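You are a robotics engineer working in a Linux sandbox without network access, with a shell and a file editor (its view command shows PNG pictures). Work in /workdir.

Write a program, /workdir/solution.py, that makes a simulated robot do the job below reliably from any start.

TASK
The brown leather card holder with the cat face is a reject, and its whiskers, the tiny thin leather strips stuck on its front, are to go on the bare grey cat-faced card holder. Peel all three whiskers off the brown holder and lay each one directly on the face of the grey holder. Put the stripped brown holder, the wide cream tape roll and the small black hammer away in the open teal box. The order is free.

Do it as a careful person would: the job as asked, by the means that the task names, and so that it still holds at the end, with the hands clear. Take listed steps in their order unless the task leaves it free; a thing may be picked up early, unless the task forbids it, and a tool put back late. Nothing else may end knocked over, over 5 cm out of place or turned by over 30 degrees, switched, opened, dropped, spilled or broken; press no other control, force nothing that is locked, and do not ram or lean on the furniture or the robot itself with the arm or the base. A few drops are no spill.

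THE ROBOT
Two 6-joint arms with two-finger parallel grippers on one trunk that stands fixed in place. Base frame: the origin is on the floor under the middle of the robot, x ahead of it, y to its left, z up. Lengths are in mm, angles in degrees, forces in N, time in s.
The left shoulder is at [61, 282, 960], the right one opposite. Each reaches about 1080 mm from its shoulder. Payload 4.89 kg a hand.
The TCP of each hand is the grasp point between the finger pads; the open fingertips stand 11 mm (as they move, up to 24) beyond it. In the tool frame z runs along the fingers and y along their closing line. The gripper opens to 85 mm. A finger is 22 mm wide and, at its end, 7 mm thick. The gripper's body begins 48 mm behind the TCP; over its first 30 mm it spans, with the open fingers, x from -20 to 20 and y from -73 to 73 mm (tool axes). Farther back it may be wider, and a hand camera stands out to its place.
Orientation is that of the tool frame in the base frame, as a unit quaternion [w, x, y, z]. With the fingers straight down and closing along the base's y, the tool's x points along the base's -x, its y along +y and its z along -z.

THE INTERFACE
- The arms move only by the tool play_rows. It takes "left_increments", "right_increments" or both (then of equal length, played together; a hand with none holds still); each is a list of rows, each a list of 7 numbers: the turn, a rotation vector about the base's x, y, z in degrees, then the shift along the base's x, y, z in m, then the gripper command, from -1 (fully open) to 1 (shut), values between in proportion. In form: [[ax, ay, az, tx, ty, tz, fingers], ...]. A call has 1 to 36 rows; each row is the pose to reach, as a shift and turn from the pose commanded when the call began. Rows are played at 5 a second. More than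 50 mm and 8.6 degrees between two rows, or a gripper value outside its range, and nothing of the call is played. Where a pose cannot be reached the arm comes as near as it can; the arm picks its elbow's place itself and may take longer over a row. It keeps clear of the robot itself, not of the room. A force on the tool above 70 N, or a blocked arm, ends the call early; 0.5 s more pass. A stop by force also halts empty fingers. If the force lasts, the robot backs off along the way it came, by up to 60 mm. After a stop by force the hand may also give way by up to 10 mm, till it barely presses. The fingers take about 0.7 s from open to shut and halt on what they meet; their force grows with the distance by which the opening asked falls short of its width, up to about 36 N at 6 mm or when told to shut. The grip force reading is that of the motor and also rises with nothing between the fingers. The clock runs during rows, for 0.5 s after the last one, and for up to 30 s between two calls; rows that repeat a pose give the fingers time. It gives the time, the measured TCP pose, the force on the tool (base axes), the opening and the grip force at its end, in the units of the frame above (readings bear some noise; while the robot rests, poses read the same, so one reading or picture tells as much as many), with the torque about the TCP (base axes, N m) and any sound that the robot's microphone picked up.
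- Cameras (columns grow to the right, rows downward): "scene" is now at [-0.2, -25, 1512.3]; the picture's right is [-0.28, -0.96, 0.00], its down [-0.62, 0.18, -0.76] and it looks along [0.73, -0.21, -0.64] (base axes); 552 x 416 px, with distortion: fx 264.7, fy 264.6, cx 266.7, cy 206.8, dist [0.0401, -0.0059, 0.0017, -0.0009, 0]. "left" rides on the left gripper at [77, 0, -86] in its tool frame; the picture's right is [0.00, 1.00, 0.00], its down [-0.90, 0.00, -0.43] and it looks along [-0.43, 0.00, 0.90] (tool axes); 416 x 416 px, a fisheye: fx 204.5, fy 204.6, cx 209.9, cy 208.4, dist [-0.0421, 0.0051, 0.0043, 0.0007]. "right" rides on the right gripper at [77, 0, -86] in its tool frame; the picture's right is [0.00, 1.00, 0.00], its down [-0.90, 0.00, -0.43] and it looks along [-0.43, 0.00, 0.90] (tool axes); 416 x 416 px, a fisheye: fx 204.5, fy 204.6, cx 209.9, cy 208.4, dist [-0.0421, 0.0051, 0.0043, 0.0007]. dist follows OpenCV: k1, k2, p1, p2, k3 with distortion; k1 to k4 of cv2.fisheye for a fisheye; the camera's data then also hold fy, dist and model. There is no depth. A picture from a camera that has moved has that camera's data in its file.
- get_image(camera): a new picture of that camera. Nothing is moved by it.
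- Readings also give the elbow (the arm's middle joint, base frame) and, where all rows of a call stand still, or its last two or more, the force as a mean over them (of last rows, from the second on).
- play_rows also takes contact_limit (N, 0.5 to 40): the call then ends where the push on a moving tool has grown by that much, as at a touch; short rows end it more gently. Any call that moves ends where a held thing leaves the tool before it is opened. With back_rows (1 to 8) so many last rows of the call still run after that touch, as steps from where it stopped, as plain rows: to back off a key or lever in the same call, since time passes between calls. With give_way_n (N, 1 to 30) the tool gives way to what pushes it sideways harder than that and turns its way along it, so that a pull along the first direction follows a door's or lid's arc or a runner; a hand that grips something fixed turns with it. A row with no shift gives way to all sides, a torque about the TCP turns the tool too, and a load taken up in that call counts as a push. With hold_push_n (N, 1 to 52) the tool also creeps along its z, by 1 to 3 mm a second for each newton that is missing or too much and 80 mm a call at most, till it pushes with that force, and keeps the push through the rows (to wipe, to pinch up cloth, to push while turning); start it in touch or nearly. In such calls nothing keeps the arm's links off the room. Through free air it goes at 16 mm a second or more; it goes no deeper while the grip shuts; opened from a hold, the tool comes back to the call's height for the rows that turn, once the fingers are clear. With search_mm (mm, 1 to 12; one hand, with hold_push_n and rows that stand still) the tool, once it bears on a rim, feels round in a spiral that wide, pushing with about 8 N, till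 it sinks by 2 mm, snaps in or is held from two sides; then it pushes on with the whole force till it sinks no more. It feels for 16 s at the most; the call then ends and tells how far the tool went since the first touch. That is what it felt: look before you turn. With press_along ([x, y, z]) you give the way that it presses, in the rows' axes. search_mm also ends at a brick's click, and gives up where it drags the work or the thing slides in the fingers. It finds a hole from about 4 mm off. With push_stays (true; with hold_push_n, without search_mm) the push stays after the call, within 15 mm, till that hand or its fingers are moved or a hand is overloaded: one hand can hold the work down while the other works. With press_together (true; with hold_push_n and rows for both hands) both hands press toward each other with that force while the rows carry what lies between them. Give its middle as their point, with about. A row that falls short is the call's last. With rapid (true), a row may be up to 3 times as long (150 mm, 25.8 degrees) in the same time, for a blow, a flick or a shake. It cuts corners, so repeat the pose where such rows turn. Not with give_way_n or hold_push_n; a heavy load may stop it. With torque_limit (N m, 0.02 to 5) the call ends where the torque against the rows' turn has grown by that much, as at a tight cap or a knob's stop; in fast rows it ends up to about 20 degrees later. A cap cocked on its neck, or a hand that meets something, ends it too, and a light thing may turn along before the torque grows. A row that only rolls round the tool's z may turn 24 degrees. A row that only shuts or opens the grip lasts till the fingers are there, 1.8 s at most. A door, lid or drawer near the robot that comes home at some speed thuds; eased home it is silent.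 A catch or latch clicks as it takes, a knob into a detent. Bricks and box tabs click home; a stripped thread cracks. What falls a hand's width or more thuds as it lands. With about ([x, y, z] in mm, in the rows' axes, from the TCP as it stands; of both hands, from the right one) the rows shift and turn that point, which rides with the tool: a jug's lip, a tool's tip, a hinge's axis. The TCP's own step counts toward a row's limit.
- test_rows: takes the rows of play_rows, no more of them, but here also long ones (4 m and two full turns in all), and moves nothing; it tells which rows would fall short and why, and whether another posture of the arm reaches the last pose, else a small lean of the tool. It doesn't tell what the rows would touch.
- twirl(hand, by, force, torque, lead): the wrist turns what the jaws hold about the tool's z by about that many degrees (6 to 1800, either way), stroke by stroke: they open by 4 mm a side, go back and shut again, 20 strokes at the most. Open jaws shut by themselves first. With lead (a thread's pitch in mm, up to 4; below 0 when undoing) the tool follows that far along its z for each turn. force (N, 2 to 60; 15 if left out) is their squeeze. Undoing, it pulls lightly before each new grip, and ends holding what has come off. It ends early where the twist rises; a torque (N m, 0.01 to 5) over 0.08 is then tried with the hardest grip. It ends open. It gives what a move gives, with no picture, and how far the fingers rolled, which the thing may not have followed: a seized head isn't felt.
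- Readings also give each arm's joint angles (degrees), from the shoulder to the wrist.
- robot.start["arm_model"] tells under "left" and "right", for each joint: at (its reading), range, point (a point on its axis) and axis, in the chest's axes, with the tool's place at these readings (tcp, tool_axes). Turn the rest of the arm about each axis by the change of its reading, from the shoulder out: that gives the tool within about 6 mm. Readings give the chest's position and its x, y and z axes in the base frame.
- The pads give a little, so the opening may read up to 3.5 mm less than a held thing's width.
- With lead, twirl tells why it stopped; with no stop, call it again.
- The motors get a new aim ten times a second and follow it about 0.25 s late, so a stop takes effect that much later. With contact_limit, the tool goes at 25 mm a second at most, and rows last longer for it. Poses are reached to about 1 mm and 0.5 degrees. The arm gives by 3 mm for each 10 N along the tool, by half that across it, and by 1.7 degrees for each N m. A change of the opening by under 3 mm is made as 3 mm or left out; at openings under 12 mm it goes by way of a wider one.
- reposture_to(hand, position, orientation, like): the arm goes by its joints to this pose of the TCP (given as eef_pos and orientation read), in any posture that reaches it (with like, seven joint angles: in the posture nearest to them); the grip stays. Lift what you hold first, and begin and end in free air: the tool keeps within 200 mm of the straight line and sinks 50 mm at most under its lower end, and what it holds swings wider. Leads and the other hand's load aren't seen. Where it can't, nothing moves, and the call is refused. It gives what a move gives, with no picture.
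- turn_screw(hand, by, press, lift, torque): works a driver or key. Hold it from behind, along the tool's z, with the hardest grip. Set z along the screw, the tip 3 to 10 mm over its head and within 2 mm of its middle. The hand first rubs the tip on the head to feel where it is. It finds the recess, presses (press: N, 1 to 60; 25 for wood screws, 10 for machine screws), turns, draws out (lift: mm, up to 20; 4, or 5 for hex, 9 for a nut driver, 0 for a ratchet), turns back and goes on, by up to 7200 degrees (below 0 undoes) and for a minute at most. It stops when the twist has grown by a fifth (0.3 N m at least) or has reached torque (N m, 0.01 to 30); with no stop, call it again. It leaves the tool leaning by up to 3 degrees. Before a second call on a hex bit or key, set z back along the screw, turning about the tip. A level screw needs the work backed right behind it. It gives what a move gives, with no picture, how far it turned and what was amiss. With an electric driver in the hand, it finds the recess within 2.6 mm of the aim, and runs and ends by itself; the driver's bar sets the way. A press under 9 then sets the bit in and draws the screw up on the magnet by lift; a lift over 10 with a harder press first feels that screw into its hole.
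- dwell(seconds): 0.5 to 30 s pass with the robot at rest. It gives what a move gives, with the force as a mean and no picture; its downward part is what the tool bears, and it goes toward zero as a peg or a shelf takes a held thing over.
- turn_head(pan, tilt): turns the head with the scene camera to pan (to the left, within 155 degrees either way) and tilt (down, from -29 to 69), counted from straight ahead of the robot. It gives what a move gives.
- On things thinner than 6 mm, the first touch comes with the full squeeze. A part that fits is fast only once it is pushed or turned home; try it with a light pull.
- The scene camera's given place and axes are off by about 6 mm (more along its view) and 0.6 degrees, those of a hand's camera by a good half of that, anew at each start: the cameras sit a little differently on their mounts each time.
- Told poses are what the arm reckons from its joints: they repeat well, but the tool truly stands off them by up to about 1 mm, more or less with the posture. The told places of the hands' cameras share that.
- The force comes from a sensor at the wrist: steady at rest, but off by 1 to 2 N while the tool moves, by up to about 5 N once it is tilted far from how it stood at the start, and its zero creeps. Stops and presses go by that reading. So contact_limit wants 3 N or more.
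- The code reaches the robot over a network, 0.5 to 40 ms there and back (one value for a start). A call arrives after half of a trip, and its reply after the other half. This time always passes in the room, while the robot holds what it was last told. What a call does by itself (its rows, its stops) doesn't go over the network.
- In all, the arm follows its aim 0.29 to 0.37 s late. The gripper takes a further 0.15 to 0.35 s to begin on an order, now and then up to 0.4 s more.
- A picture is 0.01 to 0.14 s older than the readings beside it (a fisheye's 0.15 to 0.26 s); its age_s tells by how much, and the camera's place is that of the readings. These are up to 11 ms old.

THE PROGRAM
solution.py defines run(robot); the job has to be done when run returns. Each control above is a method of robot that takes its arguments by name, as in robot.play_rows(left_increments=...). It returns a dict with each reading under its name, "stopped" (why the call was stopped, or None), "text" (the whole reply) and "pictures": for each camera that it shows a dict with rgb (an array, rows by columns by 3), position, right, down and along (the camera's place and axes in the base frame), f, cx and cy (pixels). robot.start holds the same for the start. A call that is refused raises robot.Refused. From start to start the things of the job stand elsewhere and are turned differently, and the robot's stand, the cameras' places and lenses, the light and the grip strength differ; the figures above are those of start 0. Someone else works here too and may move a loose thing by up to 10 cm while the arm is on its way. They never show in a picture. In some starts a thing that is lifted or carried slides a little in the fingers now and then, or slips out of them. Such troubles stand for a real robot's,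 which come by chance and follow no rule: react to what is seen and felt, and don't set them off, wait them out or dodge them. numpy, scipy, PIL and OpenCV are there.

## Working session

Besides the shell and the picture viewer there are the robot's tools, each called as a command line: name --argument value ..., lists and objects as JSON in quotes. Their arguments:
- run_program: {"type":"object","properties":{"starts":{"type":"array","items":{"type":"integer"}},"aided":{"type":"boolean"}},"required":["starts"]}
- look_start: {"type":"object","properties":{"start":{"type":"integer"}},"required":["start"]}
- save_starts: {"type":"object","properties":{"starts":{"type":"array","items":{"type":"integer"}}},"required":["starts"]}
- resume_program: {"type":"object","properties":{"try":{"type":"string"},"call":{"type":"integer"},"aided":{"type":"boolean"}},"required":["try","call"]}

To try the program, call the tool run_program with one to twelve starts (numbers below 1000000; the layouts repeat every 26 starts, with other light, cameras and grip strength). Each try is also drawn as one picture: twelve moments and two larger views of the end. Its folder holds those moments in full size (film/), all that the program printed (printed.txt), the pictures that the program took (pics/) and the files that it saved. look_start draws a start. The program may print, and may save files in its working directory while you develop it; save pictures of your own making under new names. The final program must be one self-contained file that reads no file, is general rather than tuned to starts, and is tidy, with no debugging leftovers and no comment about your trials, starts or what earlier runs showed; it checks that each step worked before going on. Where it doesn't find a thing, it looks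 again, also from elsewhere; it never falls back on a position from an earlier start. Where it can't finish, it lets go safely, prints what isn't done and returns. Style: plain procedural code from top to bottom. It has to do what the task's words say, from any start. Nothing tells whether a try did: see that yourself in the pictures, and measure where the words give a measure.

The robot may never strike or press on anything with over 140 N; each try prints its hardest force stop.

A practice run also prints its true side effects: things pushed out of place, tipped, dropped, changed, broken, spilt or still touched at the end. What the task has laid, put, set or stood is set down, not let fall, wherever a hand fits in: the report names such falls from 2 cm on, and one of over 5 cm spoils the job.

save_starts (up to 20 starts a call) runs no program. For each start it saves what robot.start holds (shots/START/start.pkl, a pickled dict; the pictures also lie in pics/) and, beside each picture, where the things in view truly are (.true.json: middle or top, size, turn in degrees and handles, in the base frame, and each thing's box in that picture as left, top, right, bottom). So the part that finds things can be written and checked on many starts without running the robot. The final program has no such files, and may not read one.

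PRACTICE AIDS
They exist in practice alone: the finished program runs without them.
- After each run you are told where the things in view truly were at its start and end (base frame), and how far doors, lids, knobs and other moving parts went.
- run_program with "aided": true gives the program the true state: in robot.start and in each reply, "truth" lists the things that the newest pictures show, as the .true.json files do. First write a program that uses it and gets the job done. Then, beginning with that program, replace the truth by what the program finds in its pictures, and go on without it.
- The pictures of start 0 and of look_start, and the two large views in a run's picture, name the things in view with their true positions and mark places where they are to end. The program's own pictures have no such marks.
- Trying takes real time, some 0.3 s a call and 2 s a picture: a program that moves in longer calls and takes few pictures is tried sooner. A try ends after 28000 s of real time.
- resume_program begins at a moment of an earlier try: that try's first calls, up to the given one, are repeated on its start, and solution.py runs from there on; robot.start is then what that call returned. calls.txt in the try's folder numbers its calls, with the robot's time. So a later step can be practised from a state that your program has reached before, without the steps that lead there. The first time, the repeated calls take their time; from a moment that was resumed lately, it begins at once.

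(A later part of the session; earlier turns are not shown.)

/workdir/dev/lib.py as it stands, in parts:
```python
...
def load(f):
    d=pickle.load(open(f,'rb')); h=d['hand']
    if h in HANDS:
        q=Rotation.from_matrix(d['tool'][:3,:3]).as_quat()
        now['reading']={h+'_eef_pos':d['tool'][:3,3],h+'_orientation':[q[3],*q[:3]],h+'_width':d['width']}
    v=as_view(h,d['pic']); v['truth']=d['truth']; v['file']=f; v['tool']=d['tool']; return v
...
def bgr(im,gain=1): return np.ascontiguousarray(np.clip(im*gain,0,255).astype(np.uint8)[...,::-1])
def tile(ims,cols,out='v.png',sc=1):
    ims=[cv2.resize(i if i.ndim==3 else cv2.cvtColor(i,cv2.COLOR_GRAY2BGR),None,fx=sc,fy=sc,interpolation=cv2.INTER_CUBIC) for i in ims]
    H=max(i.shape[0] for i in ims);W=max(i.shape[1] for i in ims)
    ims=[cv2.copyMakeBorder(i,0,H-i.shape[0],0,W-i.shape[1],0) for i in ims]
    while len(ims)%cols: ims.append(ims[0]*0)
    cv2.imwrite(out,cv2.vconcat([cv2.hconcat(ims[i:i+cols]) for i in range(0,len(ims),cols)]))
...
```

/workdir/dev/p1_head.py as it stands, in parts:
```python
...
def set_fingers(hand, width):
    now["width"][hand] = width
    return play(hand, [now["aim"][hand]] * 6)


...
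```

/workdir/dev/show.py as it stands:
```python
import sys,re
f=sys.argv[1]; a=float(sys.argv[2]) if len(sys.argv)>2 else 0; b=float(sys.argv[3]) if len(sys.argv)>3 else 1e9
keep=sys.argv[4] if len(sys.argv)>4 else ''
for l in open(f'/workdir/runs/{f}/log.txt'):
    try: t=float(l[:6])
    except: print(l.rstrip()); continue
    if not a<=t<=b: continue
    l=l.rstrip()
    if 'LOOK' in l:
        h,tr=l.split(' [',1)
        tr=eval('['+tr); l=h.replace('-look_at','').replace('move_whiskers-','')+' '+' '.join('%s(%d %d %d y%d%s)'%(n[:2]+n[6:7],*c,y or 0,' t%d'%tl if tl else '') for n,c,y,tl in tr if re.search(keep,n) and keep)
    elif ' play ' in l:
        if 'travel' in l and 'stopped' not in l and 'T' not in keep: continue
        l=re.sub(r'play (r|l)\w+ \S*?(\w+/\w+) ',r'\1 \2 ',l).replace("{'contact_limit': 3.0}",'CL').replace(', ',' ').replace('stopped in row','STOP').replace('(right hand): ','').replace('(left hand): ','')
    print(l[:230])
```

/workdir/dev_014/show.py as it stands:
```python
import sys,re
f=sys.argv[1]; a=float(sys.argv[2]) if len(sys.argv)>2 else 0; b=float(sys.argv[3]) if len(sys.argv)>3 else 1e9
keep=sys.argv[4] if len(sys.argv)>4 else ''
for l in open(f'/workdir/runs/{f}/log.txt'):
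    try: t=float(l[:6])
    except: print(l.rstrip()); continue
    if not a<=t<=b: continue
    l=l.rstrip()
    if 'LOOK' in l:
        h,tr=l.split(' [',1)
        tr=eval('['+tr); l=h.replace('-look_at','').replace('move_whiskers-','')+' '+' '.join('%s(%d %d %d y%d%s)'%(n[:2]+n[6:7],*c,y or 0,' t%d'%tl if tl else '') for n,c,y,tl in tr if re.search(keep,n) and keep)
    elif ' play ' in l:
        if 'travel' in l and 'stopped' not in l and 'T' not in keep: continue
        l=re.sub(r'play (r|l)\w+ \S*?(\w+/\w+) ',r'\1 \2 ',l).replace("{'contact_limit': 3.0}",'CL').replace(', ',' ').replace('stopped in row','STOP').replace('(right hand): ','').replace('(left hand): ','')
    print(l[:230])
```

```bash
cd /workdir; cat > /tmp/a.py <<'EOF'
import glob,re
for f in sorted(glob.glob('runs/01[79]*/log.txt')+glob.glob('runs/02[15678]*/log.txt')):
    L=open(f).read().splitlines()
    for i,l in enumerate(L):
        m=re.search(r'take/set_fingers.* w (5[2-9]|7[0-9])\.',l)
        if m:
            out=''
            for k in L[i+1:i+12]:
                if 'play' in k and 'left the tool' in k:
                    p0=eval(re.search(r'(\[[^\]]*\]) goal',l)[1]); p=eval(re.search(r'(\[[^\]]*\]) goal',k)[1])
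                    out='dt %.1f rows %s stop %s moved %.0f up %.0f'%(float(k[:6])-float(l[:6]),re.search(r'\S+ (\d+) ',k[12:].split(' ',1)[1])[1],re.search(r'row (\d+)',k)[1],((p[0]-p0[0])**2+(p[1]-p0[1])**2)**.5,p[2]-p0[2]); break
                if 'release' in k: break
            if out: print(f[5:-8],l[:6],out)
EOF
python3 /tmp/a.py; python3 dev/show.py 028_start16 505 570 'brown c' | cut -c1-170 | grep -v spot
```

```text
017_start0  159.3 dt 10.7 rows 20 stop 9 moved 126 up 177
017_start11  157.0 dt 1.9 rows 6 stop 6 moved 0 up 24
017_start11  177.2 dt 5.6 rows 22 stop 17 moved 228 up 172
017_start12  155.8 dt 6.3 rows 22 stop 19 moved 287 up 174
019_start16  224.9 dt 2.9 rows 15 stop 11 moved 197 up 152
025_start30  156.4 dt 1.9 rows 21 stop 7 moved 22 up 119
026_start12  319.1 dt 1.9 rows 15 stop 6 moved 12 up 116
026_start25  519.2 dt 20.0 rows 11 stop 6 moved 167 up 146
026_start25  560.7 dt 4.7 rows 16 stop 4 moved 206 up 160
026_start26  213.5 dt 16.8 rows 17 stop 15 moved 1 up 82
026_start30  345.8 dt 13.4 rows 9 stop 8 moved 249 up 173
026_start31  535.5 dt 2.4 rows 21 stop 9 moved 60 up 126
026_start31  555.2 dt 1.6 rows 12 stop 5 moved 0 up 79
026_start4  321.6 dt 2.7 rows 13 stop 10 moved 201 up 161
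027_start36  172.3 dt 2.5 rows 15 stop 9 moved 146 up 151
028_start11  284.6 dt 4.5 rows 21 stop 19 moved 297 up 176
028_start16  342.4 dt 5.9 rows 11 stop 7 moved 79 up 138
028_start17  333.8 dt 3.4 rows 15 stop 14 moved 313 up 182
028_start30  329.9 dt 2.2 rows 13 stop 8 moved 85 up 142
028_start31  297.1 dt 4.2 rows 21 stop 18 moved 274 up 172
 512.3 LOOK 66_put_away-take brc(639 164 764 y-34 t16)
 512.3   still tape roll (703.1 213.2 750.0 y0) (702.2 211.0 750.0 y0) 0.96 True
 515.1 l take/touch 10 {'contact_limit': 6.0} [738.0 231.8 792.4] goal [737.9 231.6 792.4] tilt 0 F [1.2 0.3 0.2] T [-0.06 0.17 0.01] w 22.4
 517.1 l take/touch 7 CL [738.4 231.8 780.3] goal [737.9 231.6 780.4] tilt 0 F [0.7 0.9 0.3] T [-0.16 0.09 0.01] w 22.4
 519.6 l take/set_fingers 6  [738.4 231.8 780.4] goal [737.9 231.6 780.4] tilt 0 F [1.1 0.9 0.6] T [-0.15 0.13 0.02] w 6.8
 522.6 l bring/bring 12  [822.8 94.1 924.5] goal [822.4 94.0 924.5] tilt 12 F [-0.6 1.5 -0.5] T [-0.23 -0.1 -0.03] w 6.8
 522.6 LOOK 67_way-lower_into_box-stayed_put-stayed_put brc(640 164 761 y-34 t10)
 522.6   glance box 0.99 0.49 d0.0 True
 526.9 l put_away/lower_into_box 17 CL [822.7 93.9 857.5] goal [822.4 94.0 857.8] tilt 12 F [0.2 1.0 0.2] T [-0.15 0.04 -0.01] w 6.8
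 531.0 l put_away/lower_into_box 17 CL [822.7 93.9 796.5] goal [822.4 94.0 791.5] tilt 12 F [-0.3 1.4 -0.3] T [-0.25 -0.07 -0.02] w 6.8 STOP 17 the force on the tool chan
 533.3 l release/set_fingers 6  [822.7 93.9 796.5] goal [822.7 93.9 796.5] tilt 12 F [-0.1 1.4 0.2] T [-0.24 -0.02 -0.03] w 16.0
 535.7 l put_away/lower_into_box 9  [822.2 93.9 923.9] goal [822.4 94.0 924.5] tilt 12 F [0.1 1.6 -0.1] T [-0.26 -0.01 -0.04] w 16.0
 537.9 LOOK 68_put_away-locate-follow brc(640 164 761 y-34 t10)
 541.1 LOOK 69_put_away-locate-follow brc(640 164 761 y-34 t10)
 545.2 LOOK 70_put_away-locate-follow brc(640 164 761 y-34 t10)
 555.9 LOOK 71_put_away-take brc(640 164 761 y-34 t10)
 555.9   still brown holder (639.3 162.3 750.0 y-34) (641.0 163.9 750.0 y-34) 0.69 True
 559.4 l take/touch 10 {'contact_limit': 6.0} [600.6 182.2 783.9] goal [600.9 181.7 783.9] tilt 40 F [-1.5 0.9 2.0] T [-0.03 -0.01 0.02] w 70.0
 561.3 l take/touch 11 CL [600.8 182.4 776.2] goal [600.9 181.7 763.9] tilt 40 F [-1.0 0.6 3.4] T [0.12 -0.06 0.07] w 70.4 STOP 7 the force on the tool changed  ['heard: 
 562.1 l put_away/take 1  [600.9 182.6 777.2] goal [600.8 182.4 777.6] tilt 40 F [-1.3 0.6 2.1] T [0.06 -0.03 0.07] w 70.4
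 564.8 l take/set_fingers 6  [600.8 182.4 777.2] goal [600.8 182.4 777.6] tilt 40 F [-1.2 1.1 1.4] T [-0.05 -0.01 0.01] w 0.0
 564.8 TROUBLE the brown holder is not between the fingers
 566.6 l recover/set_fingers 6  [600.8 182.4 777.2] goal [600.8 182.4 777.6] tilt 40 F [-1.4 1.2 1.7] T [-0.04 0.0 0.01] w 0.0
 568.9 l release/set_fingers 6  [600.8 182.4 777.2] goal [600.8 182.4 777.6] tilt 40 F [-1.2 1.2 1.6] T [-0.06 0.0 0.0] w 10.8
```

```bash
cd /workdir; cat > /tmp/a.py <<'EOF'
exec(open('/workdir/dev/lib.py').read())
F=sorted(glob.glob('runs/028_start31/*.pkl'),key=lambda f:int(os.path.basename(f).split('_')[0])); L=open('runs/028_start31/log.txt').read().splitlines()
n=[int(l.split('LOOK ')[1].split('_')[0]) for l in L if 'LOOK' in l and 301<float(l[:6])<335]
tile([bgr(load(F[i-1])['rgb']) for i in n[:4]],4,sc=0.85); print(n)
EOF
python3 /tmp/a.py; grep -n "30[0-9]\.[0-9] s\| 30[0-9]\.[0-9]" runs/028_start31/calls.txt | head; head -3 runs/028_start31/calls.txt
```

```text
[32, 33, 34, 35, 36, 37, 38, 39, 40]
146:146 301.3 s play_rows
147:147 303.1 s play_rows
148:148 305.3 s play_rows
149:149 306.1 s play_rows
150:150 308.6 s play_rows
151:151 308.6 s get_image
1 2.3 s play_rows
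2 7.2 s play_rows
3 7.2 s get_image
```

View /workdir/v.png

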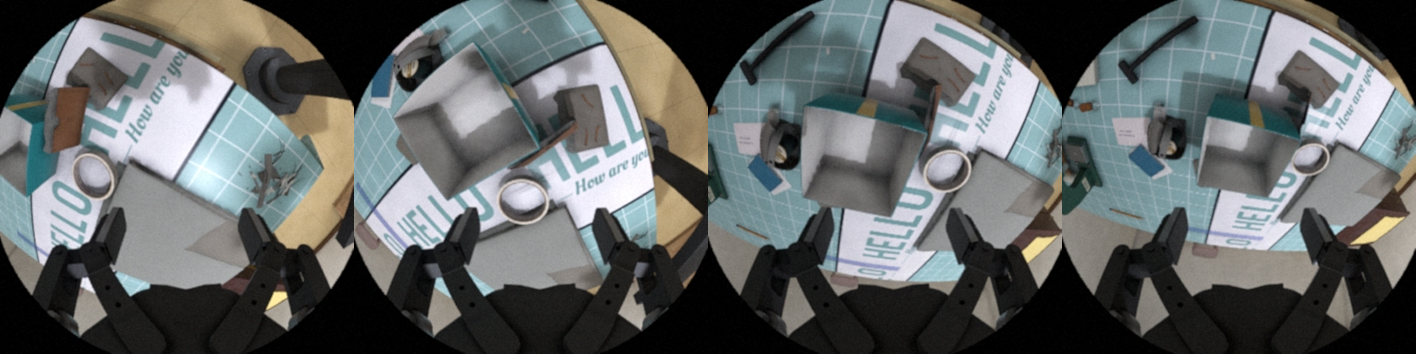

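```bash
cd /workdir && ls && ls dev && wc -l dev/p*.py && cat dev/build.sh && cat dev/p1_head.py
```

```text
dev
dev_014
pics
runs
shots
solution.py
start0
v.png
v2.png
base.py
build.sh
cam.py
d9_debug.py
e1.py
e2.py
e3.py
e4.py
e5.py
ed.py
layouts.pk
lib.py
mont.py
old_truthjob.py
p1_head.py
p2a_cam.py
p2b_find.py
p3_plan.py
p4_job.py
show.py
slips.py
t_all.py
t_band.py
t_bench.py
t_bench2.py
t_bench3.py
t_bench4.py
t_bench5.py
t_bench6.py
t_box.py
t_box2.py
t_cal.py
t_cal2.py
t_cal3.py
t_cal4.py
t_col.py
t_corner.py
t_cover.py
t_crop.py
t_drop.py
t_end.py
t_find.py
t_flip.py
t_grey.py
t_inbox.py
t_inhand.py
t_kin.py
t_laid.py
t_laid2.py
t_near.py
t_nose.py
t_plan.py
t_prof.py
t_see.py
t_shape.py
t_stage.py
t_start.py
t_stick.py
t_story.py
t_tall.py
t_wh.py
t_wh2.py
t_wh3.py
t_wh4.py
t_wh5.py
t_wh6.py
t_wh7.py
t_why.py
x_chaos.py
x_fall.py
x_grip.py
x_head.py
x_len.py
x_peel.py
x_probe.py
x_slide.py
x_stress.py
  243 dev/p1_head.py
  146 dev/p2a_cam.py
  245 dev/p2b_find.py
  269 dev/p3_plan.py
  518 dev/p4_job.py
 1421 total
cd /workdir; cat dev/p1_head.py dev/p2a_cam.py dev/p2b_find.py dev/p3_plan.py dev/p4_job.py > solution.py
[ "$1" = final ] || cat dev/d9_debug.py >> solution.py
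python3 -c "import ast;ast.parse(open('solution.py').read())" && wc -l solution.py
"""Moves the three whiskers from the brown card holder to the grey one, then puts
the brown holder, the tape roll and the hammer into the teal box.

Lengths are in mm and angles in degrees. A pose is a 4 x 4 matrix in the base frame.
"""
import functools
import itertools

import cv2
import numpy as np
from scipy.optimize import least_squares
from scipy.spatial.transform import Rotation

# The bench and the things on it.
BENCH = 750.0                    # height of the bench top
FACE = 4.5                       # a card holder's face over the bench
WHISKER_LENGTH = 26.0
TAPE_OUTER, TAPE_INNER, TAPE_HEIGHT = 44.0, 38.5, 19.0
HAMMER_LENGTH, HEAD_LENGTH, HEAD_THICKNESS = 160.0, 55.0, 17.0
BOX_INNER, BOX_OUTER, BOX_FLOOR, BOX_RIM = 62.0, 65.5, 4.0, 97.0

# The arms: an elbow arm with an offset wrist.
HANDS = ("right", "left")
SIDE = {"left": 1.0, "right": -1.0}
SHOULDER = {"left": np.array([60.0, 420.0, 960.0]), "right": np.array([60.0, -420.0, 960.0])}
WRIST_ASIDE, WRIST_AHEAD, WRIST_TO_TCP = 133.3, 99.7, 242.1
STRETCH_MIN, STRETCH_MAX, TWIST_MAX = 150.0, 806.0, 171.0
ROBOT_FRONT = 180.0              # what shows nearer than this is the robot's own stand
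CAMERA_IN_TOOL = np.array([77.0, 0.0, -86.0])
OPEN = 85.0                      # the fingers' full opening
TRAVEL = BENCH + 170.0           # TCP height at which an empty hand clears everything nearby
LOW = BENCH + 48.0               # TCP height at which it clears everything but the box
HOVER = 36.0                     # height of the fingertips over a holder for a last look
HEAP = 55.0                      # how far over the box's floor a thing may come to rest on the others
OVER_RIM = BOX_RIM + 26.0        # the lift that takes a thing from the box's floor to above its rim
ROCKS = (5.0, 9.0)               # how far the hand rocks to peel a whisker, at the first and the second try

# Two ways to pinch a whisker: the opening on the way down, and the openings that show the whisker held.
BY_ENDS = dict(wide=36.0, held=(23.5, 29.0))
BY_SIDES = dict(wide=14.0, held=(1.2, 6.5))

UP = np.array([0.0, 0.0, 1.0])
now = {}                         # the robot, its last reading and what is known so far


class Trouble(Exception):
    """A step that could not be carried out."""


# ---------------------------------------------------------------- poses

def shift(x=0.0, y=0.0, z=0.0):
    pose = np.eye(4)
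    pose[:3, 3] = x, y, z
    return pose


def turn(axis, angle):
    pose = np.eye(4)
    i, j = {"x": (1, 2), "y": (2, 0), "z": (0, 1)}[axis]
    c, s = np.cos(np.radians(angle)), np.sin(np.radians(angle))
    pose[i, i], pose[i, j], pose[j, i], pose[j, j] = c, -s, s, c
    return pose


def on_bench(x, y, yaw):
    return shift(x, y, BENCH) @ turn("z", yaw)


def yaw_of(pose):
    return np.degrees(np.arctan2(pose[1, 0], pose[0, 0]))


def pointing_down(yaw, pitch=0.0, roll=0.0):
    """Fingers down, the camera behind them as seen along yaw; pitch swings the fingers ahead."""
    return turn("z", yaw) @ turn("x", roll) @ turn("y", 180.0 - pitch)


def raised(pose, height):
    return shift(z=height) @ pose


def at_height(pose, z):
    return raised(pose, z - pose[2, 3])


def carry(poses, points):
    """Points given in the frame of each pose, in the frame that the poses are given in."""
    return points @ np.swapaxes(poses[..., :3, :3], -1, -2) + poses[..., None, :3, 3]


def places_in(pose, points):
    """The x and the y of points of any array shape in the frame of a pose."""
    return np.moveaxis((points - pose[:3, 3]) @ pose[:3, :2], -1, 0)


def unit(vectors):
    return vectors / np.linalg.norm(vectors, axis=-1, keepdims=True)


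def apart(a, b):
    return np.linalg.norm(a[:2, 3] - b[:2, 3])


def tilt_of(poses):
    return np.degrees(np.arccos(np.clip(-poses[..., 2, 2], -1.0, 1.0)))


# ---------------------------------------------------------------- the arm's shape

def wrist_axis(hand, position, along):
    """The axis of the last joint but one, and how far the arm is stretched to reach it."""
    wrist = position - WRIST_TO_TCP * along - SHOULDER[hand]
    radius = np.maximum(np.hypot(wrist[..., 0], wrist[..., 1]), WRIST_ASIDE)
    heading = np.arctan2(wrist[..., 1], wrist[..., 0]) + SIDE[hand] * np.arcsin(WRIST_ASIDE / radius)
    across = np.stack([-np.sin(heading), np.cos(heading), 0.0 * heading], -1)
    axis = unit(np.cross(along, across))
    return axis, np.linalg.norm(wrist + SIDE[hand] * WRIST_ASIDE * across - WRIST_AHEAD * axis, axis=-1)


def posture(hand, poses):
    """The arm's stretch and the twist of its last joint at these tool poses."""
    along, ahead = poses[..., :3, 2], -poses[..., :3, 0]
    axis, stretch = wrist_axis(hand, poses[..., :3, 3], along)
    sine = np.sum(np.cross(ahead, axis) * along, -1)
    return stretch, np.degrees(np.arctan2(sine, np.sum(ahead * axis, -1)))


def twist_between(hand, start, poses):
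    return np.abs(posture(hand, poses)[1] - posture(hand, start)[1])


def reachable(hand, poses, spare=0.0):
    stretch, twist = posture(hand, poses)
    return (stretch > STRETCH_MIN + spare) & (stretch < STRETCH_MAX - spare) & (np.abs(twist) < TWIST_MAX - spare / 2)


def fingertip(width):
    """How far the fingertips stand beyond the TCP at this opening."""
    return np.sqrt(57.5 ** 2 - (width / 2 - 5.7) ** 2) - 33.0


@functools.lru_cache
def hand_outline(width):
    """Points on the outside of the fingers, the gripper's body and the camera, in the tool frame."""
    tip, half = fingertip(width), width / 2
    elbow = (14.0, 62.0 + width * 0.08, -64.0 - width * 0.28)
    finger = [(11.0, half + 7.5, tip), (11.0, half + 13.0, tip - 34.0), (14.0, half + 31.5, tip - 50.0), elbow,
              (14.0, 55.0, -100.0)]
    link = [(20.0, half + 10.0, tip - 42.0), (20.0, 20.0, -66.0), (30.0, 38.0, -66.0), (32.0, 32.0, -240.0)]
    points = []
    for chain in (finger, link):
        for a, b in zip(chain, chain[1:]):
            points += list(np.linspace(a, b, 6))
    points = [p * (sx, sy, 1) for p in points for sx in (1, -1) for sy in (1, -1)]
    for along in (0.0, 0.35):
        points += [CAMERA_IN_TOOL * (1 - along, 1, 1) + corner
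                   for corner in itertools.product((-16, 16), (-22, 22), (-30, 10))]
    return np.unique(np.round(points, 1), axis=0)


# ---------------------------------------------------------------- moving

def tool(hand):
    """The measured pose of a hand's TCP."""
    w, x, y, z = now["reading"][hand + "_orientation"]
    pose = shift(*now["reading"][hand + "_eef_pos"])
    pose[:3, :3] = Rotation.from_quat([x, y, z, w]).as_matrix()
    return pose


def opening(hand):
    return now["reading"][hand + "_width"]


def play(hand, poses, **options):
    """Plays one call's worth of poses; returns why it stopped, or None."""
    start = now["aim"][hand]
    grip = float(np.clip(1.0 - 2.0 * now["width"][hand] / OPEN, -1.0, 1.0))
    rows = []
    for pose in poses:
        spin = Rotation.from_matrix(pose[:3, :3] @ start[:3, :3].T).as_rotvec(degrees=True)
        rows.append([*spin.tolist(), *((pose[:3, 3] - start[:3, 3]) / 1000.0).tolist(), grip])
    try:
        now["reading"] = reading = now["robot"].play_rows(**{hand + "_increments": rows}, **options)
    except now["robot"].Refused as refusal:
        raise Trouble(refusal) from refusal
    astray = np.linalg.norm(tool(hand)[:3, 3] - poses[-1][:3, 3]) > 4.0
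    now["aim"][hand] = tool(hand) if reading["stopped"] or astray or "hold_push_n" in options else poses[-1]
    return reading["stopped"]


def way_between(hand, start, goal):
    """Closely spaced poses along a straight line; a long turn keeps within the last joint's range."""
    t = np.linspace(0.0, 1.0, 400)[:, None]
    poses = np.tile(np.eye(4), (len(t), 1, 1))
    poses[:, :3, 3] = (1 - t) * start[:3, 3] + t * goal[:3, 3]
    first, last = posture(hand, start)[1], posture(hand, goal)[1]
    if abs(last - first) < 45.0:
        spin = Rotation.from_matrix(goal[:3, :3] @ start[:3, :3].T).as_rotvec()
        poses[:, :3, :3] = Rotation.from_rotvec(t * spin).as_matrix() @ start[:3, :3]
    else:
        along = unit((1 - t) * start[:3, 2] + t * goal[:3, 2])
        axis = wrist_axis(hand, poses[:, :3, 3], along)[0]
        twist = np.radians((1 - t) * first + t * last)
        back = -(np.cos(twist) * axis + np.sin(twist) * np.cross(axis, along))
        poses[:, :3, :3] = np.stack([back, np.cross(along, back), along], -1)
    return poses


def go(hand, *goals, width=None, step=40.0, settle=0, **options):
    """Moves through the goals, at most step mm a row; returns why it stopped, or None."""
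    if width is not None:
        now["width"][hand] = width
    rows, start = [], now["aim"][hand]
    for goal in goals:
        poses = way_between(hand, start, goal)
        spins = Rotation.from_matrix(poses[1:, :3, :3] @ np.swapaxes(poses[:-1, :3, :3], 1, 2)).magnitude()
        lengths = np.linalg.norm(np.diff(poses[:, :3, 3], axis=0), axis=1)
        effort = np.cumsum(np.maximum(np.degrees(spins) / 7.5, lengths / step) + 1e-9)
        marks = np.linspace(0.0, effort[-1], int(np.ceil(effort[-1])) + 1)[1:-1]
        rows += list(poses[np.searchsorted(effort, marks) + 1]) + [goal]
        start = goal
    rows += [start] * settle
    for part in np.array_split(np.array(rows), int(np.ceil(len(rows) / 22))):
        stopped = play(hand, part, **options)
        if stopped:
            return stopped
    return None


def set_fingers(hand, width):
    now["width"][hand] = width
    return play(hand, [now["aim"][hand]] * 6)


def touch(hand, goal, step=1.5, force=3.0):
    """Moves slowly towards the goal; tells whether it met something on the way."""
    return go(hand, goal, step=step, contact_limit=force) is not None


def press(hand, force):
    play(hand, [now["aim"][hand]] * 5, hold_push_n=force)
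```

```bash
cd /workdir && cat dev/p4_job.py
```

```text
# ---------------------------------------------------------------- getting about

def move(hand, *goals, **options):
    stopped = go(hand, *goals, **options)
    if stopped:
        raise Trouble(stopped)


def shifted_along_arm(hand, poses, distances):
    """Copies of the poses, moved level away from the shoulder by each of the distances."""
    poses = np.repeat(poses[..., None, :, :], len(distances), -3)
    poses[..., :2, 3] += np.asarray(distances)[:, None] * unit(poses[..., :2, 3] - SHOULDER[hand][:2])
    return poses


def within_reach(hand, pose):
    poses = shifted_along_arm(hand, pose, sorted(range(-300, 300, 5), key=abs))
    stretch = posture(hand, poses)[0]
    return poses[np.argmax((stretch > STRETCH_MIN) & (stretch < STRETCH_MAX))]


def route(hand, goal, width, lowest):
    """The poses that lead up and across to a goal: no lower than told, and high enough to clear the box."""
    start = now["aim"][hand]
    for height in np.arange(lowest, max(lowest, TRAVEL) + 61.0, 20.0):
        up, over = (within_reach(hand, at_height(pose, max(pose[2, 3], height))) for pose in (start, goal))
        if room_outside(way_between(hand, up, over)[::12], max(width, now["width"][hand])).min() > 8.0:
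            break
    return [up] * bool(up[2, 3] > start[2, 3] + 1.0), [over] * bool(over[2, 3] > goal[2, 3] + 1.0)


def travel(hand, goal, width=None, lowest=TRAVEL, settle=3, step=40.0):
    """Goes up, across and down to the goal; the fingers open no wider before they are up."""
    width = now["width"][hand] if width is None else width
    up, over = route(hand, goal, width, lowest)
    if up and width > now["width"][hand]:
        move(hand, up.pop(), step=step)
    move(hand, *up, *over, goal, width=width, settle=settle, step=step)


def bring(hand, goal, lowest):
    """Eases the load off its ground and takes it to the goal by the direct way."""
    start = now["aim"][hand]
    up, over = route(hand, goal, now["width"][hand], lowest)
    easing = [raised(start, 3.0), raised(start, 10.0)] if start[2, 3] < LOW - 10.0 else []
    move(hand, *easing, *up, *over, goal, step=45.0, settle=2)
    check_hold()


def park(hand):
    travel(hand, shift(530.0, SIDE[hand] * 500.0, BENCH + 400.0) @ pointing_down(0.0), OPEN, settle=0)


def use(hand):
    """Clears the way for a hand and, the first time, finds how its camera sits from views of the bench."""
    if now["hand"] != hand:
        park(HANDS[hand == HANDS[0]])
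        now["hand"] = hand
    if hand not in now["surveys"]:
        near, far = now["survey line"]
        views = []
        for part, height, twist, pitch in ((0.1, 280, -80, 0), (1.0, 280, 80, 0), (0.5, 230, 0, 10),
                                           (0.2, 200, -40, 0), (0.7, 260, -130, 0), (0.3, 260, 130, 0)):
            views.append(look_at(near + part * (far - near), height, twist, pitch))
            if len(views) >= 4 and calibrate(views):
                break
        now["surveys"][hand] = views


# ---------------------------------------------------------------- looking

def look():
    hand = now["hand"]
    now["views"].append(as_view(hand, now["robot"].get_image(camera=hand)["pictures"][hand]))
    return now["views"][-1]


def viewpoint(target, height, yaw, pitch):
    """The tool pose that puts the camera at this height, with the target in clear view beside the fingers."""
    pose = pointing_down(yaw, pitch)
    eye = on_bench(*target[:2], yaw) @ shift(-height * np.tan(np.radians(pitch + 10.0)), 0.0, height)
    pose[:3, 3] = eye[:3, 3] - pose[:3, :3] @ CAMERA_IN_TOOL
    return pose


def look_at(target, height, twist=None, pitch=0):
    """Takes a picture of a point on the bench from above, as nearly as the arm allows."""
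    hand = now["hand"]
    twist = posture(hand, now["aim"][hand])[1] if twist is None else twist
    pulls = np.array([0, -20, 20, -50, 50, -90, 90, -140, 140, -200, -300, -450])
    choices = list(itertools.product((0, 40, 110), range(0, 360, 15), (-15, 0, 10, 20, 30)))
    poses = shifted_along_arm(hand, np.array([viewpoint(target, height + more, *rest) for more, *rest in choices]), pulls)
    costs = (np.array([0.5 * more + abs(lean - pitch) for more, _, lean in choices])[:, None] + 0.6 * np.abs(pulls)
             + 0.2 * np.abs(posture(hand, poses)[1] - twist) + np.where(reachable(hand, poses, 12.0), 0.0, np.inf))
    for pose in poses.reshape(-1, 4, 4)[np.argsort(costs.ravel())]:
        if room_outside(pose, OPEN) > 15.0:
            travel(hand, pose, OPEN)
            return look()


def sightings(name, views):
    """Where these views seem to show a thing, the best match first."""
    found = []
    for view in views:
        eye = camera_pose(view)
        ahead = np.clip((BENCH - eye[2, 3]) / min(eye[2, 2], -0.5) * (0.5 if view["fisheye"] else 1.0), 0.0, None)
        centre = np.r_[(eye[:3, 3] + ahead * eye[:3, 2])[:2], BENCH]
        found.append(spot(view, name, centre, min(1.4 * (eye[2, 3] - BENCH), 600.0)))
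    return [pose for pose, match in sorted(found, key=lambda fit: -fit[1])
            if match > 0.68 * SURE[name] and pose[0, 3] > ROBOT_FRONT]


def follow(name, leads, height):
    """Looks from close above at places where a thing may be; gives the view that shows it for sure, or None."""
    tried = []
    while leads and len(tried) < 5:
        lead = leads.pop(0)
        looks = sum(apart(lead, other) < 40.0 for other in tried)
        if looks < 2:
            tried.append(lead)
            twist = (posture(now["hand"], now["aim"][now["hand"]])[1] + 270.0) % 360.0 - 180.0 if looks else None
            view = look_at(lead[:3, 3], height, twist)
            pose, match = spot(view, name, lead[:3, 3], 130.0)
            if match > SURE[name] and apart(pose, lead) < 50.0:
                now[name] = pose
                return view
            leads = sightings(name, [view]) + leads
    return None


def locate(name, height=260.0):
    """Finds a thing from close above: where it was, where pictures hint at it, or else all over the bench."""
    hand, known = now["hand"], [now[other][:3, 3] for other in (name, "box", "brown holder") if other in now]
    view = follow(name, [now[name]] if name in now else sightings(name, now["views"][:3] + now["views"][3:][-4:]), height)
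    lookouts = [np.array([x, y, BENCH]) for x in (420, 660, 900) for y in range(-720, 721, 240)
                if 300.0 < np.hypot(x, y - SHOULDER[hand][1]) < 1050.0]
    lookouts = sorted(lookouts, key=lambda point: np.linalg.norm(point - (known or [tool(hand)[:3, 3]])[0]))[:9]
    while view is None and lookouts:
        view = follow(name, sightings(name, [look_at(lookouts.pop(0), 380.0)]), height)
    if view is None:
        raise Trouble(f"the {name} is nowhere to be seen")
    return view


def still_there(name, view, slack):
    """Updates a thing's pose from a view that may show it only in part; tells whether it has stayed put."""
    before = now[name]
    pose, match = fit_outline(view, name, before)
    if match < SURE[name] or apart(pose, before) > 5.0:
        other, better = spot(view, name, before[:3, 3], 125.0)
        if better > match + 0.05:
            pose, match = other, better
    if match < 0.78 * SURE[name]:
        raise Trouble(f"the {name} is not where it was")
    now[name] = pose
    return np.abs(carry(pose, STRIP * 4) - carry(before, STRIP * 4)).max() < slack or (
        SHAPES[name][1] == 1 and apart(pose, before) < slack)


def stayed_put(name, slack):
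    """A glance from where the hand is; tells whether the part of a thing that shows is where it was."""
    pose, match = fit_outline(look(), name, now[name], 0.3)
    return match > 0.6 and np.abs(carry(pose, STRIP * 4) - carry(now[name], STRIP * 4)).max() < slack


def look_past(name, hover, width, **options):
    """Goes near a pose that hovers over a thing, but to where the fingers don't hide the thing, and looks."""
    hand = now["hand"]
    middle = now[name][:3, 3] + SHAPES[name][0] * UP
    poses = np.array([shift(x, y) @ hover for x in range(-150, 151, 10) for y in range(-150, 151, 10)])
    x, y, z = (carry(np.linalg.inv(poses), middle[None])[:, 0] - CAMERA_IN_TOOL).T
    hidden = np.maximum(np.degrees(np.arctan2(-x, z)) - 19.0, 0.0) + np.maximum(np.degrees(np.arctan2(np.abs(y), z)) - 15.0, 0.0)
    costs = hidden + 0.05 * np.linalg.norm(poses[:, :2, 3] - hover[:2, 3], axis=1)
    travel(hand, poses[cheapest(hand, poses, costs, BY_ENDS["wide"], "the " + name)], width, **options)
    return look()


# ---------------------------------------------------------------- the whiskers

def whiskers_on_brown(first_side):
    """Looks at the brown holder's face from close by and from three sides."""
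    hand, name = now["hand"], "brown holder"
    locate(name)
    poses = []
    for side in range(first_side, first_side + 360, 120):
        options = [viewpoint(now[name][:3, 3], height, yaw_of(now[name]) + side + more, 28)
                   for height in (90, 110) for more in (0, 20, -20, 40, -40)]
        poses += [pose for pose in options if reachable(hand, pose, 6.0) and room_outside(pose, OPEN) > 15.0][:1]
    backwards = posture(hand, now["aim"][hand])[1] > 0.0
    seen = []
    for pose in sorted(poses, key=lambda pose: posture(hand, pose)[1], reverse=bool(backwards)):
        travel(hand, pose, OPEN, lowest=LOW + 25.0)
        view = look()
        if not still_there(name, view, 20.0):
            raise Trouble("the brown holder was moved")
        seen.append((view, now[name]))
    if len(seen) < 2:
        raise Trouble("the brown holder can't be seen from close by")
    calibrate(now["surveys"][hand] + [view for view, _ in seen])
    return stuck_whiskers(seen)


def whiskers_on_grey():
    """The whiskers that lie well on the grey holder's face and those that lie askew, in its frame."""
    view = locate("grey holder", 150.0)
    laid, askew = [], []
    for whisker in laid_whiskers(view, now["grey holder"]):
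        clear = gaps_to(whisker, points_of(laid) + list(NOSE), WHISKER_LENGTH / 2 - 2.0, 0.5) > 0.0
        (laid if clear and inside_face(whisker) > -1.0 else askew).append(whisker)
    return laid, askew


def dropped_whiskers():
    """Searches the bench outwards from the holders; gives the first whisker that two views agree on."""
    brown, grey = now["brown holder"][:3, 3], now["grey holder"][:3, 3]
    middle = on_bench(*((brown + grey) / 2)[:2], np.degrees(np.arctan2(*(grey - brown)[1::-1])))
    spots = [(0, 0), (-85, 0), (85, 0), (0, 85), (0, -85)] + list(circle(210.0)[::6])
    for target in carry(middle, np.insert(np.array(spots, float), 2, 0.0, axis=1)):
        for whisker in fallen_whiskers(look_at(target, 160.0), target, 120.0):
            placed = now["bench"] @ whisker
            misses = sum(apart(placed, failed) < 20.0 for failed in now["failed"])
            if misses < 4 and inside_face(np.linalg.inv(now["grey holder"]) @ placed) < -1.0:
                for again in fallen_whiskers(look_at(placed[:3, 3], 140.0), placed[:3, 3], 45.0):
                    if gaps_to(whisker, [again[:3, 3]], 6.0, 3.0) < 0.0:
                        return [again]
    now["searches"] += 1
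    raise Trouble("a whisker is nowhere to be seen")


def take_whisker(base, whiskers, others):
    """Pinches one of the whiskers with the fingertips on its ground; gives the way it is held."""
    hand = now["hand"]
    index, grip, grasp, rise = whisker_grasp(hand, base, whiskers, others)
    hover = raised(now[base] @ whiskers[index] @ grasp, HOVER)
    if base != "bench" and not still_there(base, look_past(base, hover, grip["wide"], lowest=LOW), 20.0):
        raise Trouble(f"the {base} was moved")
    pick = raised(now[base] @ whiskers.pop(index) @ grasp, rise)
    travel(hand, raised(pick, 7.0), grip["wide"], lowest=LOW, step=25.0, settle=1)
    now["failed"].append(pick)
    if not touch(hand, raised(pick, -9.0)) or tool(hand)[2, 3] > pick[2, 3] + 2.5:
        raise Trouble("the fingers found no level ground beside the whisker")
    if grip is BY_ENDS:
        move(hand, raised(now["aim"][hand], fingertip(WHISKER_LENGTH) - fingertip(grip["wide"])))
        set_fingers(hand, WHISKER_LENGTH - 5.0)
    else:
        for width in (8.0, 0.0):
            press(hand, 3.5)
            set_fingers(hand, width)
    take_up("whisker", pick, grip["held"], carry(np.linalg.inv(grasp), STRIP))
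    if base != "bench":
        peel(base)
    return grip, grasp


def peel(base):
    """Rocks the hand over the fingertip nearer the holder's middle and lifts; checks that the holder stays behind."""
    hand = now["hand"]
    start, width = now["aim"][hand], opening(hand)
    side = np.sign((now[base][:3, 3] - start[:3, 3]) @ start[:3, 1])
    pivot = start @ shift(0.0, side * (width / 2 + 7.5), fingertip(width))
    for angle in ROCKS:
        rocked = pivot @ turn("x", side * angle) @ np.linalg.inv(pivot) @ start
        if room_outside(rocked, width) < 2.0:
            rocked = start
        move(hand, rocked, rocked, raised(rocked, 4.0), at_height(start, LOW), settle=1)
        check_hold()
        view, lifted = look(), tool(hand) @ np.linalg.inv(start) @ now[base]
        if fit_outline(view, base, lifted, 0.3)[1] < max(fit_outline(view, base, now[base], 0.3)[1], 0.5):
            return
        touch(hand, start, step=3.0)
    raise Trouble(f"the whisker does not come off the {base}")


def lay_whisker(grip, grasp, laid):
    """Lays the pinched whisker down on the grey holder's face."""
    hand, name = now["hand"], "grey holder"
    for _ in range(3):
        drop = now[name] @ whisker_place(hand, grip, grasp, laid) @ grasp
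        bring(hand, raised(drop, 7.0), LOW)
        if stayed_put(name, 6.0):
            break
        if still_there(name, look_past(name, raised(drop, HOVER), None, lowest=LOW), 4.0):
            bring(hand, raised(drop, 7.0), LOW)
            break
    else:
        raise Trouble("the grey holder keeps moving")
    if not touch(hand, raised(drop, -4.0)):
        raise Trouble("the grey holder's face was not felt")
    move(hand, raised(now["aim"][hand], 0.8))
    release(hand, grip["wide"] - 1.0)
    move(hand, raised(now["aim"][hand], 12.0), step=4.0)


def move_whiskers():
    """Goes on until three whiskers are seen lying on the grey holder's face."""
    stuck, due = [], None
    for round_ in range(14):
        laid, askew = whiskers_on_grey()
        if len(laid) >= 3 and not stuck:
            now["stripped"] = True
            return
        if now["searches"] >= 2:
            break
        try:
            if len(laid) != due and "brown holder" not in now["stowed"]:
                due = None
                stuck = whiskers_on_brown(-90 + 60 * round_)[:3 - len(laid)]
                now["stripped"] = not stuck
            due = len(laid) + 1
            if stuck:
                hold = take_whisker("brown holder", stuck, [])
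            elif askew:
                hold = take_whisker("grey holder", askew, laid)
            else:
                hold = take_whisker("bench", dropped_whiskers(), [])
            lay_whisker(*hold, laid)
        except Trouble as trouble:
            recover(trouble)
    raise Trouble("not all three whiskers lie on the grey holder")


# ---------------------------------------------------------------- holding and letting go

def take_up(name, pick, widths, body):
    """Notes what the fingers have closed on; a pick that gave no hold stays on the list of failed ones."""
    now["load"] = dict(name=name, origin=pick, widths=widths, body=body)
    check_hold()
    now["failed"].pop()


def holding():
    return now["load"]["widths"][0] < opening(now["hand"]) < now["load"]["widths"][1]


def check_hold():
    if not holding():
        raise Trouble(f"the {now['load']['name']} is not between the fingers")


def release(hand, width):
    set_fingers(hand, width)
    now["load"] = None


def recover(trouble):
    """Sets down what is still in the fingers where it was taken from, and lifts the hand clear."""
    print("Trying again:", trouble)
    hand, load = now["hand"], now["load"]
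    if load:
        set_fingers(hand, now["width"][hand])
        try:
            if holding() and np.linalg.norm(tool(hand)[:3, 3] - load["origin"][:3, 3]) > 10.0:
                travel(hand, raised(load["origin"], 20.0), lowest=max(tool(hand)[2, 3], LOW), settle=0)
                touch(hand, raised(load["origin"], -2.0), step=3.0)
        except Trouble as more:
            print("While setting it down:", more)
        release(hand, min(opening(hand) + 11.0, OPEN))
    go(hand, within_reach(hand, at_height(now["aim"][hand], max(now["aim"][hand][2, 3], TRAVEL))), step=25.0)


# ---------------------------------------------------------------- into the box

def take(name):
    """Grips a thing in a way that lets it go into the box; gives that way."""
    hand = best_grasp(name, WAYS[name](), HANDS)[0]
    if hand != now["hand"]:
        use(hand)
        locate("box", 290.0)
        locate(name)
    ways = WAYS[name]()
    hand, grasp, key = best_grasp(name, ways, [hand])
    travel(hand, raised(now[name] @ grasp, 60.0), ways["wide"])
    if not still_there(name, look(), 10.0):
        raise Trouble(f"the {name} was moved")
    pick = now[name] @ grasp
    now["failed"].append(pick)
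    if touch(hand, raised(pick, 12.0), step=5.0, force=6.0) or touch(hand, raised(pick, -ways["feel"]), step=2.0):
        # The fingers reach farther as they close.
        open_, closed = (carry(pick, pad_corners(width))[:, 2].min() for width in (ways["wide"], np.mean(ways["held"])))
        if now["aim"][hand][2, 3] > pick[2, 3] + 5.0 + max(closed - open_, 0.0):
            raise Trouble(f"the fingers came down on something beside the {name}")
        move(hand, raised(now["aim"][hand], max(open_ - closed - 0.8, 0.0)))
    set_fingers(hand, 0.0)
    take_up(name, pick, ways["held"], carry(np.linalg.inv(grasp), ways["body"]))
    return ways, grasp, key


def lower_into_box(name, ways, grasp, key):
    hand, lowest = now["hand"], now["load"]["origin"][2, 3] + OVER_RIM
    for _ in range(3):
        cost, drop = best_drop(hand, ways, grasp, key, now["aim"][hand], 0.0)
        if not np.isfinite(cost):
            nearer = stopover(hand, grasp, now["aim"][hand])
            if nearer is not None:
                bring(hand, raised(nearer, OVER_RIM), lowest)
                now["load"]["origin"], now[name] = nearer, nearer @ np.linalg.inv(grasp)
            raise Trouble(f"the {name} won't go into the box as it is held")
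        above = raised(drop, OVER_RIM)
        bring(hand, above, lowest)
        if stayed_put("box", 3.0):
            break
        if still_there("box", look_past("box", above, None, lowest=above[2, 3]), 4.0):
            bring(hand, above, lowest)
            break
    else:
        raise Trouble("the box keeps moving")
    depths = np.arange(0.0, 11.0)
    lower = np.linalg.inv(now["box"]) @ np.array([raised(drop, -depth) for depth in depths])
    depth = np.max(depths * (room_inside(lower, hand_outline(ways["free"])) > 3.0))
    stopped = go(hand, raised(drop, -depth), step=4.0, contact_limit=3.0)
    if holding() and ways["leeway"] < tool(hand)[2, 3] - drop[2, 3] < HEAP:
        # What stands propped up in the box may settle under a light push.
        stopped = go(hand, raised(drop, -depth), step=4.0, contact_limit=6.0)
    if tool(hand)[2, 3] - drop[2, 3] > HEAP:
        go(hand, above, step=15.0)
        raise Trouble(f"the {name} did not get down into the box: {stopped}")
    for _ in range(3):
        release(hand, ways["free"])
        if opening(hand) > ways["free"] - 2.5:
            break
        # The box's walls bar the fingers, and the box would come up with them.
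        set_fingers(hand, 0.0)
        move(hand, raised(now["aim"][hand], 6.0), step=3.0)
    move(hand, above, step=15.0)


def shows_in_box(view, name):
    """The roll shows as a pale ring, the holder as a brown patch and the hammer as a long, unbroken dark line."""
    if name == "tape roll":
        fits = [spot(view, "tape roll in the box", now["box"][:3, 3] + height * UP, 24.0) for height in (6.0, 14.0, 26.0)]
        return max(match for _, match in fits) > 0.4
    level, seen = top_down(view, grid(raised(now["box"], BOX_RIM), 58, 58, 1.0), "level")
    if name == "brown holder":
        return np.sum(seen & (redness(level) > 0.25)) > 250
    pale, runs = np.percentile(level[seen, 0], 90), []
    for yaw in range(0, 180, 4):
        points = grid(turn("z", yaw) @ shift(z=BOX_RIM), 84, 40, 2.0)
        level, seen = top_down(view, carry(now["box"], points), "level")
        red = np.where(seen & (np.abs(points[..., :2]).max(-1) < 59.0), level[..., 0], pale)
        runs.append(cv2.dilate(cv2.blur(red, (3, 2)), np.ones((1, 55), np.uint8)).min())
    return min(runs) < pale - 0.95


def put_away(name):
    """Goes on until the thing is seen inside the box."""
    if name == "brown holder" and not now["stripped"]:
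        raise Trouble("it may still carry a whisker")
    locate(name)
    for _ in range(7):
        if np.abs(carry(np.linalg.inv(now["box"]), now[name][None, :3, 3])[0, :2]).max() < BOX_INNER:
            break
        try:
            lower_into_box(name, *take(name))
        except Trouble as trouble:
            below = on_bench(*tool(now["hand"])[:2, 3], 0.0)
            recover(trouble)
            if follow(name, [now[name], below], 260.0) is not None:
                continue
        if shows_in_box(locate("box", 290.0), name):
            break
        locate(name)
    else:
        raise Trouble(f"the {name} is not in the box")
    now["stowed"].append(name)


# ---------------------------------------------------------------- the job

def get_bearings():
    """Finds the box and the holders, and takes up the hand that reaches both holders."""
    now["hand"] = HANDS[0]
    park(HANDS[1])
    locate("brown holder")
    now["free place"] = now["brown holder"]
    near = now["brown holder"][:3, 3]
    towards = [pose[:3, 3] - near for pose in sightings("box", now["views"][:3]) if apart(pose, now["brown holder"]) > 100.0]
    now["survey line"] = near, near + 240.0 * unit((towards + [near])[0] * (1.0, 1.0, 0.0))
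    use(HANDS[0])
    locate("box", 290.0)
    locate("grey holder", 150.0)
    picks = np.array([raised(now[name], 30.0) @ pointing_down(0.0) for name in ("brown holder", "grey holder")])
    stretches = {hand: posture(hand, picks)[0] for hand in HANDS}
    spares = {hand: min(STRETCH_MAX - stretch.max(), stretch.min() - STRETCH_MIN) for hand, stretch in stretches.items()}
    use(max(HANDS, key=lambda hand: min(spares[hand], 40.0)))


def attempt(what, step, *arguments):
    """Runs a step; where it fails, lets go and notes it as undone."""
    now["undone"].pop(what, None)
    try:
        step(*arguments)
    except Trouble as trouble:
        now["undone"][what] = trouble
        if now["load"]:
            recover(trouble)
    return what not in now["undone"]


def run(robot):
    now.clear()
    now.update(robot=robot, reading=robot.start, bench=shift(z=BENCH), mount={}, surveys={}, failed=[], stowed=[])
    now.update(aim={hand: tool(hand) for hand in HANDS}, width=dict.fromkeys(HANDS, OPEN))
    now.update(load=None, searches=0, stripped=False, undone={})
    now["views"] = [as_view(camera, picture) for camera, picture in robot.start["pictures"].items()]
    if attempt("the whole job", get_bearings):
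        whisker_hand = now["hand"]
        laid = attempt("moving the whiskers", move_whiskers)
        # The flat things go in first. What would not go in gets another turn once the next thing is out of its way.
        for name in ("brown holder", "tape roll", "brown holder", "hammer", "brown holder", "tape roll"):
            if name not in now["stowed"]:
                attempt(f"putting the {name} away", put_away, name)
        if laid and attempt("checking the whiskers again", use, whisker_hand):
            attempt("keeping the whiskers on the grey holder", move_whiskers)
    attempt("drawing the hand back", park, now["hand"])
    for what, trouble in now["undone"].items():
        print(f"Not done: {what} ({trouble})")
```

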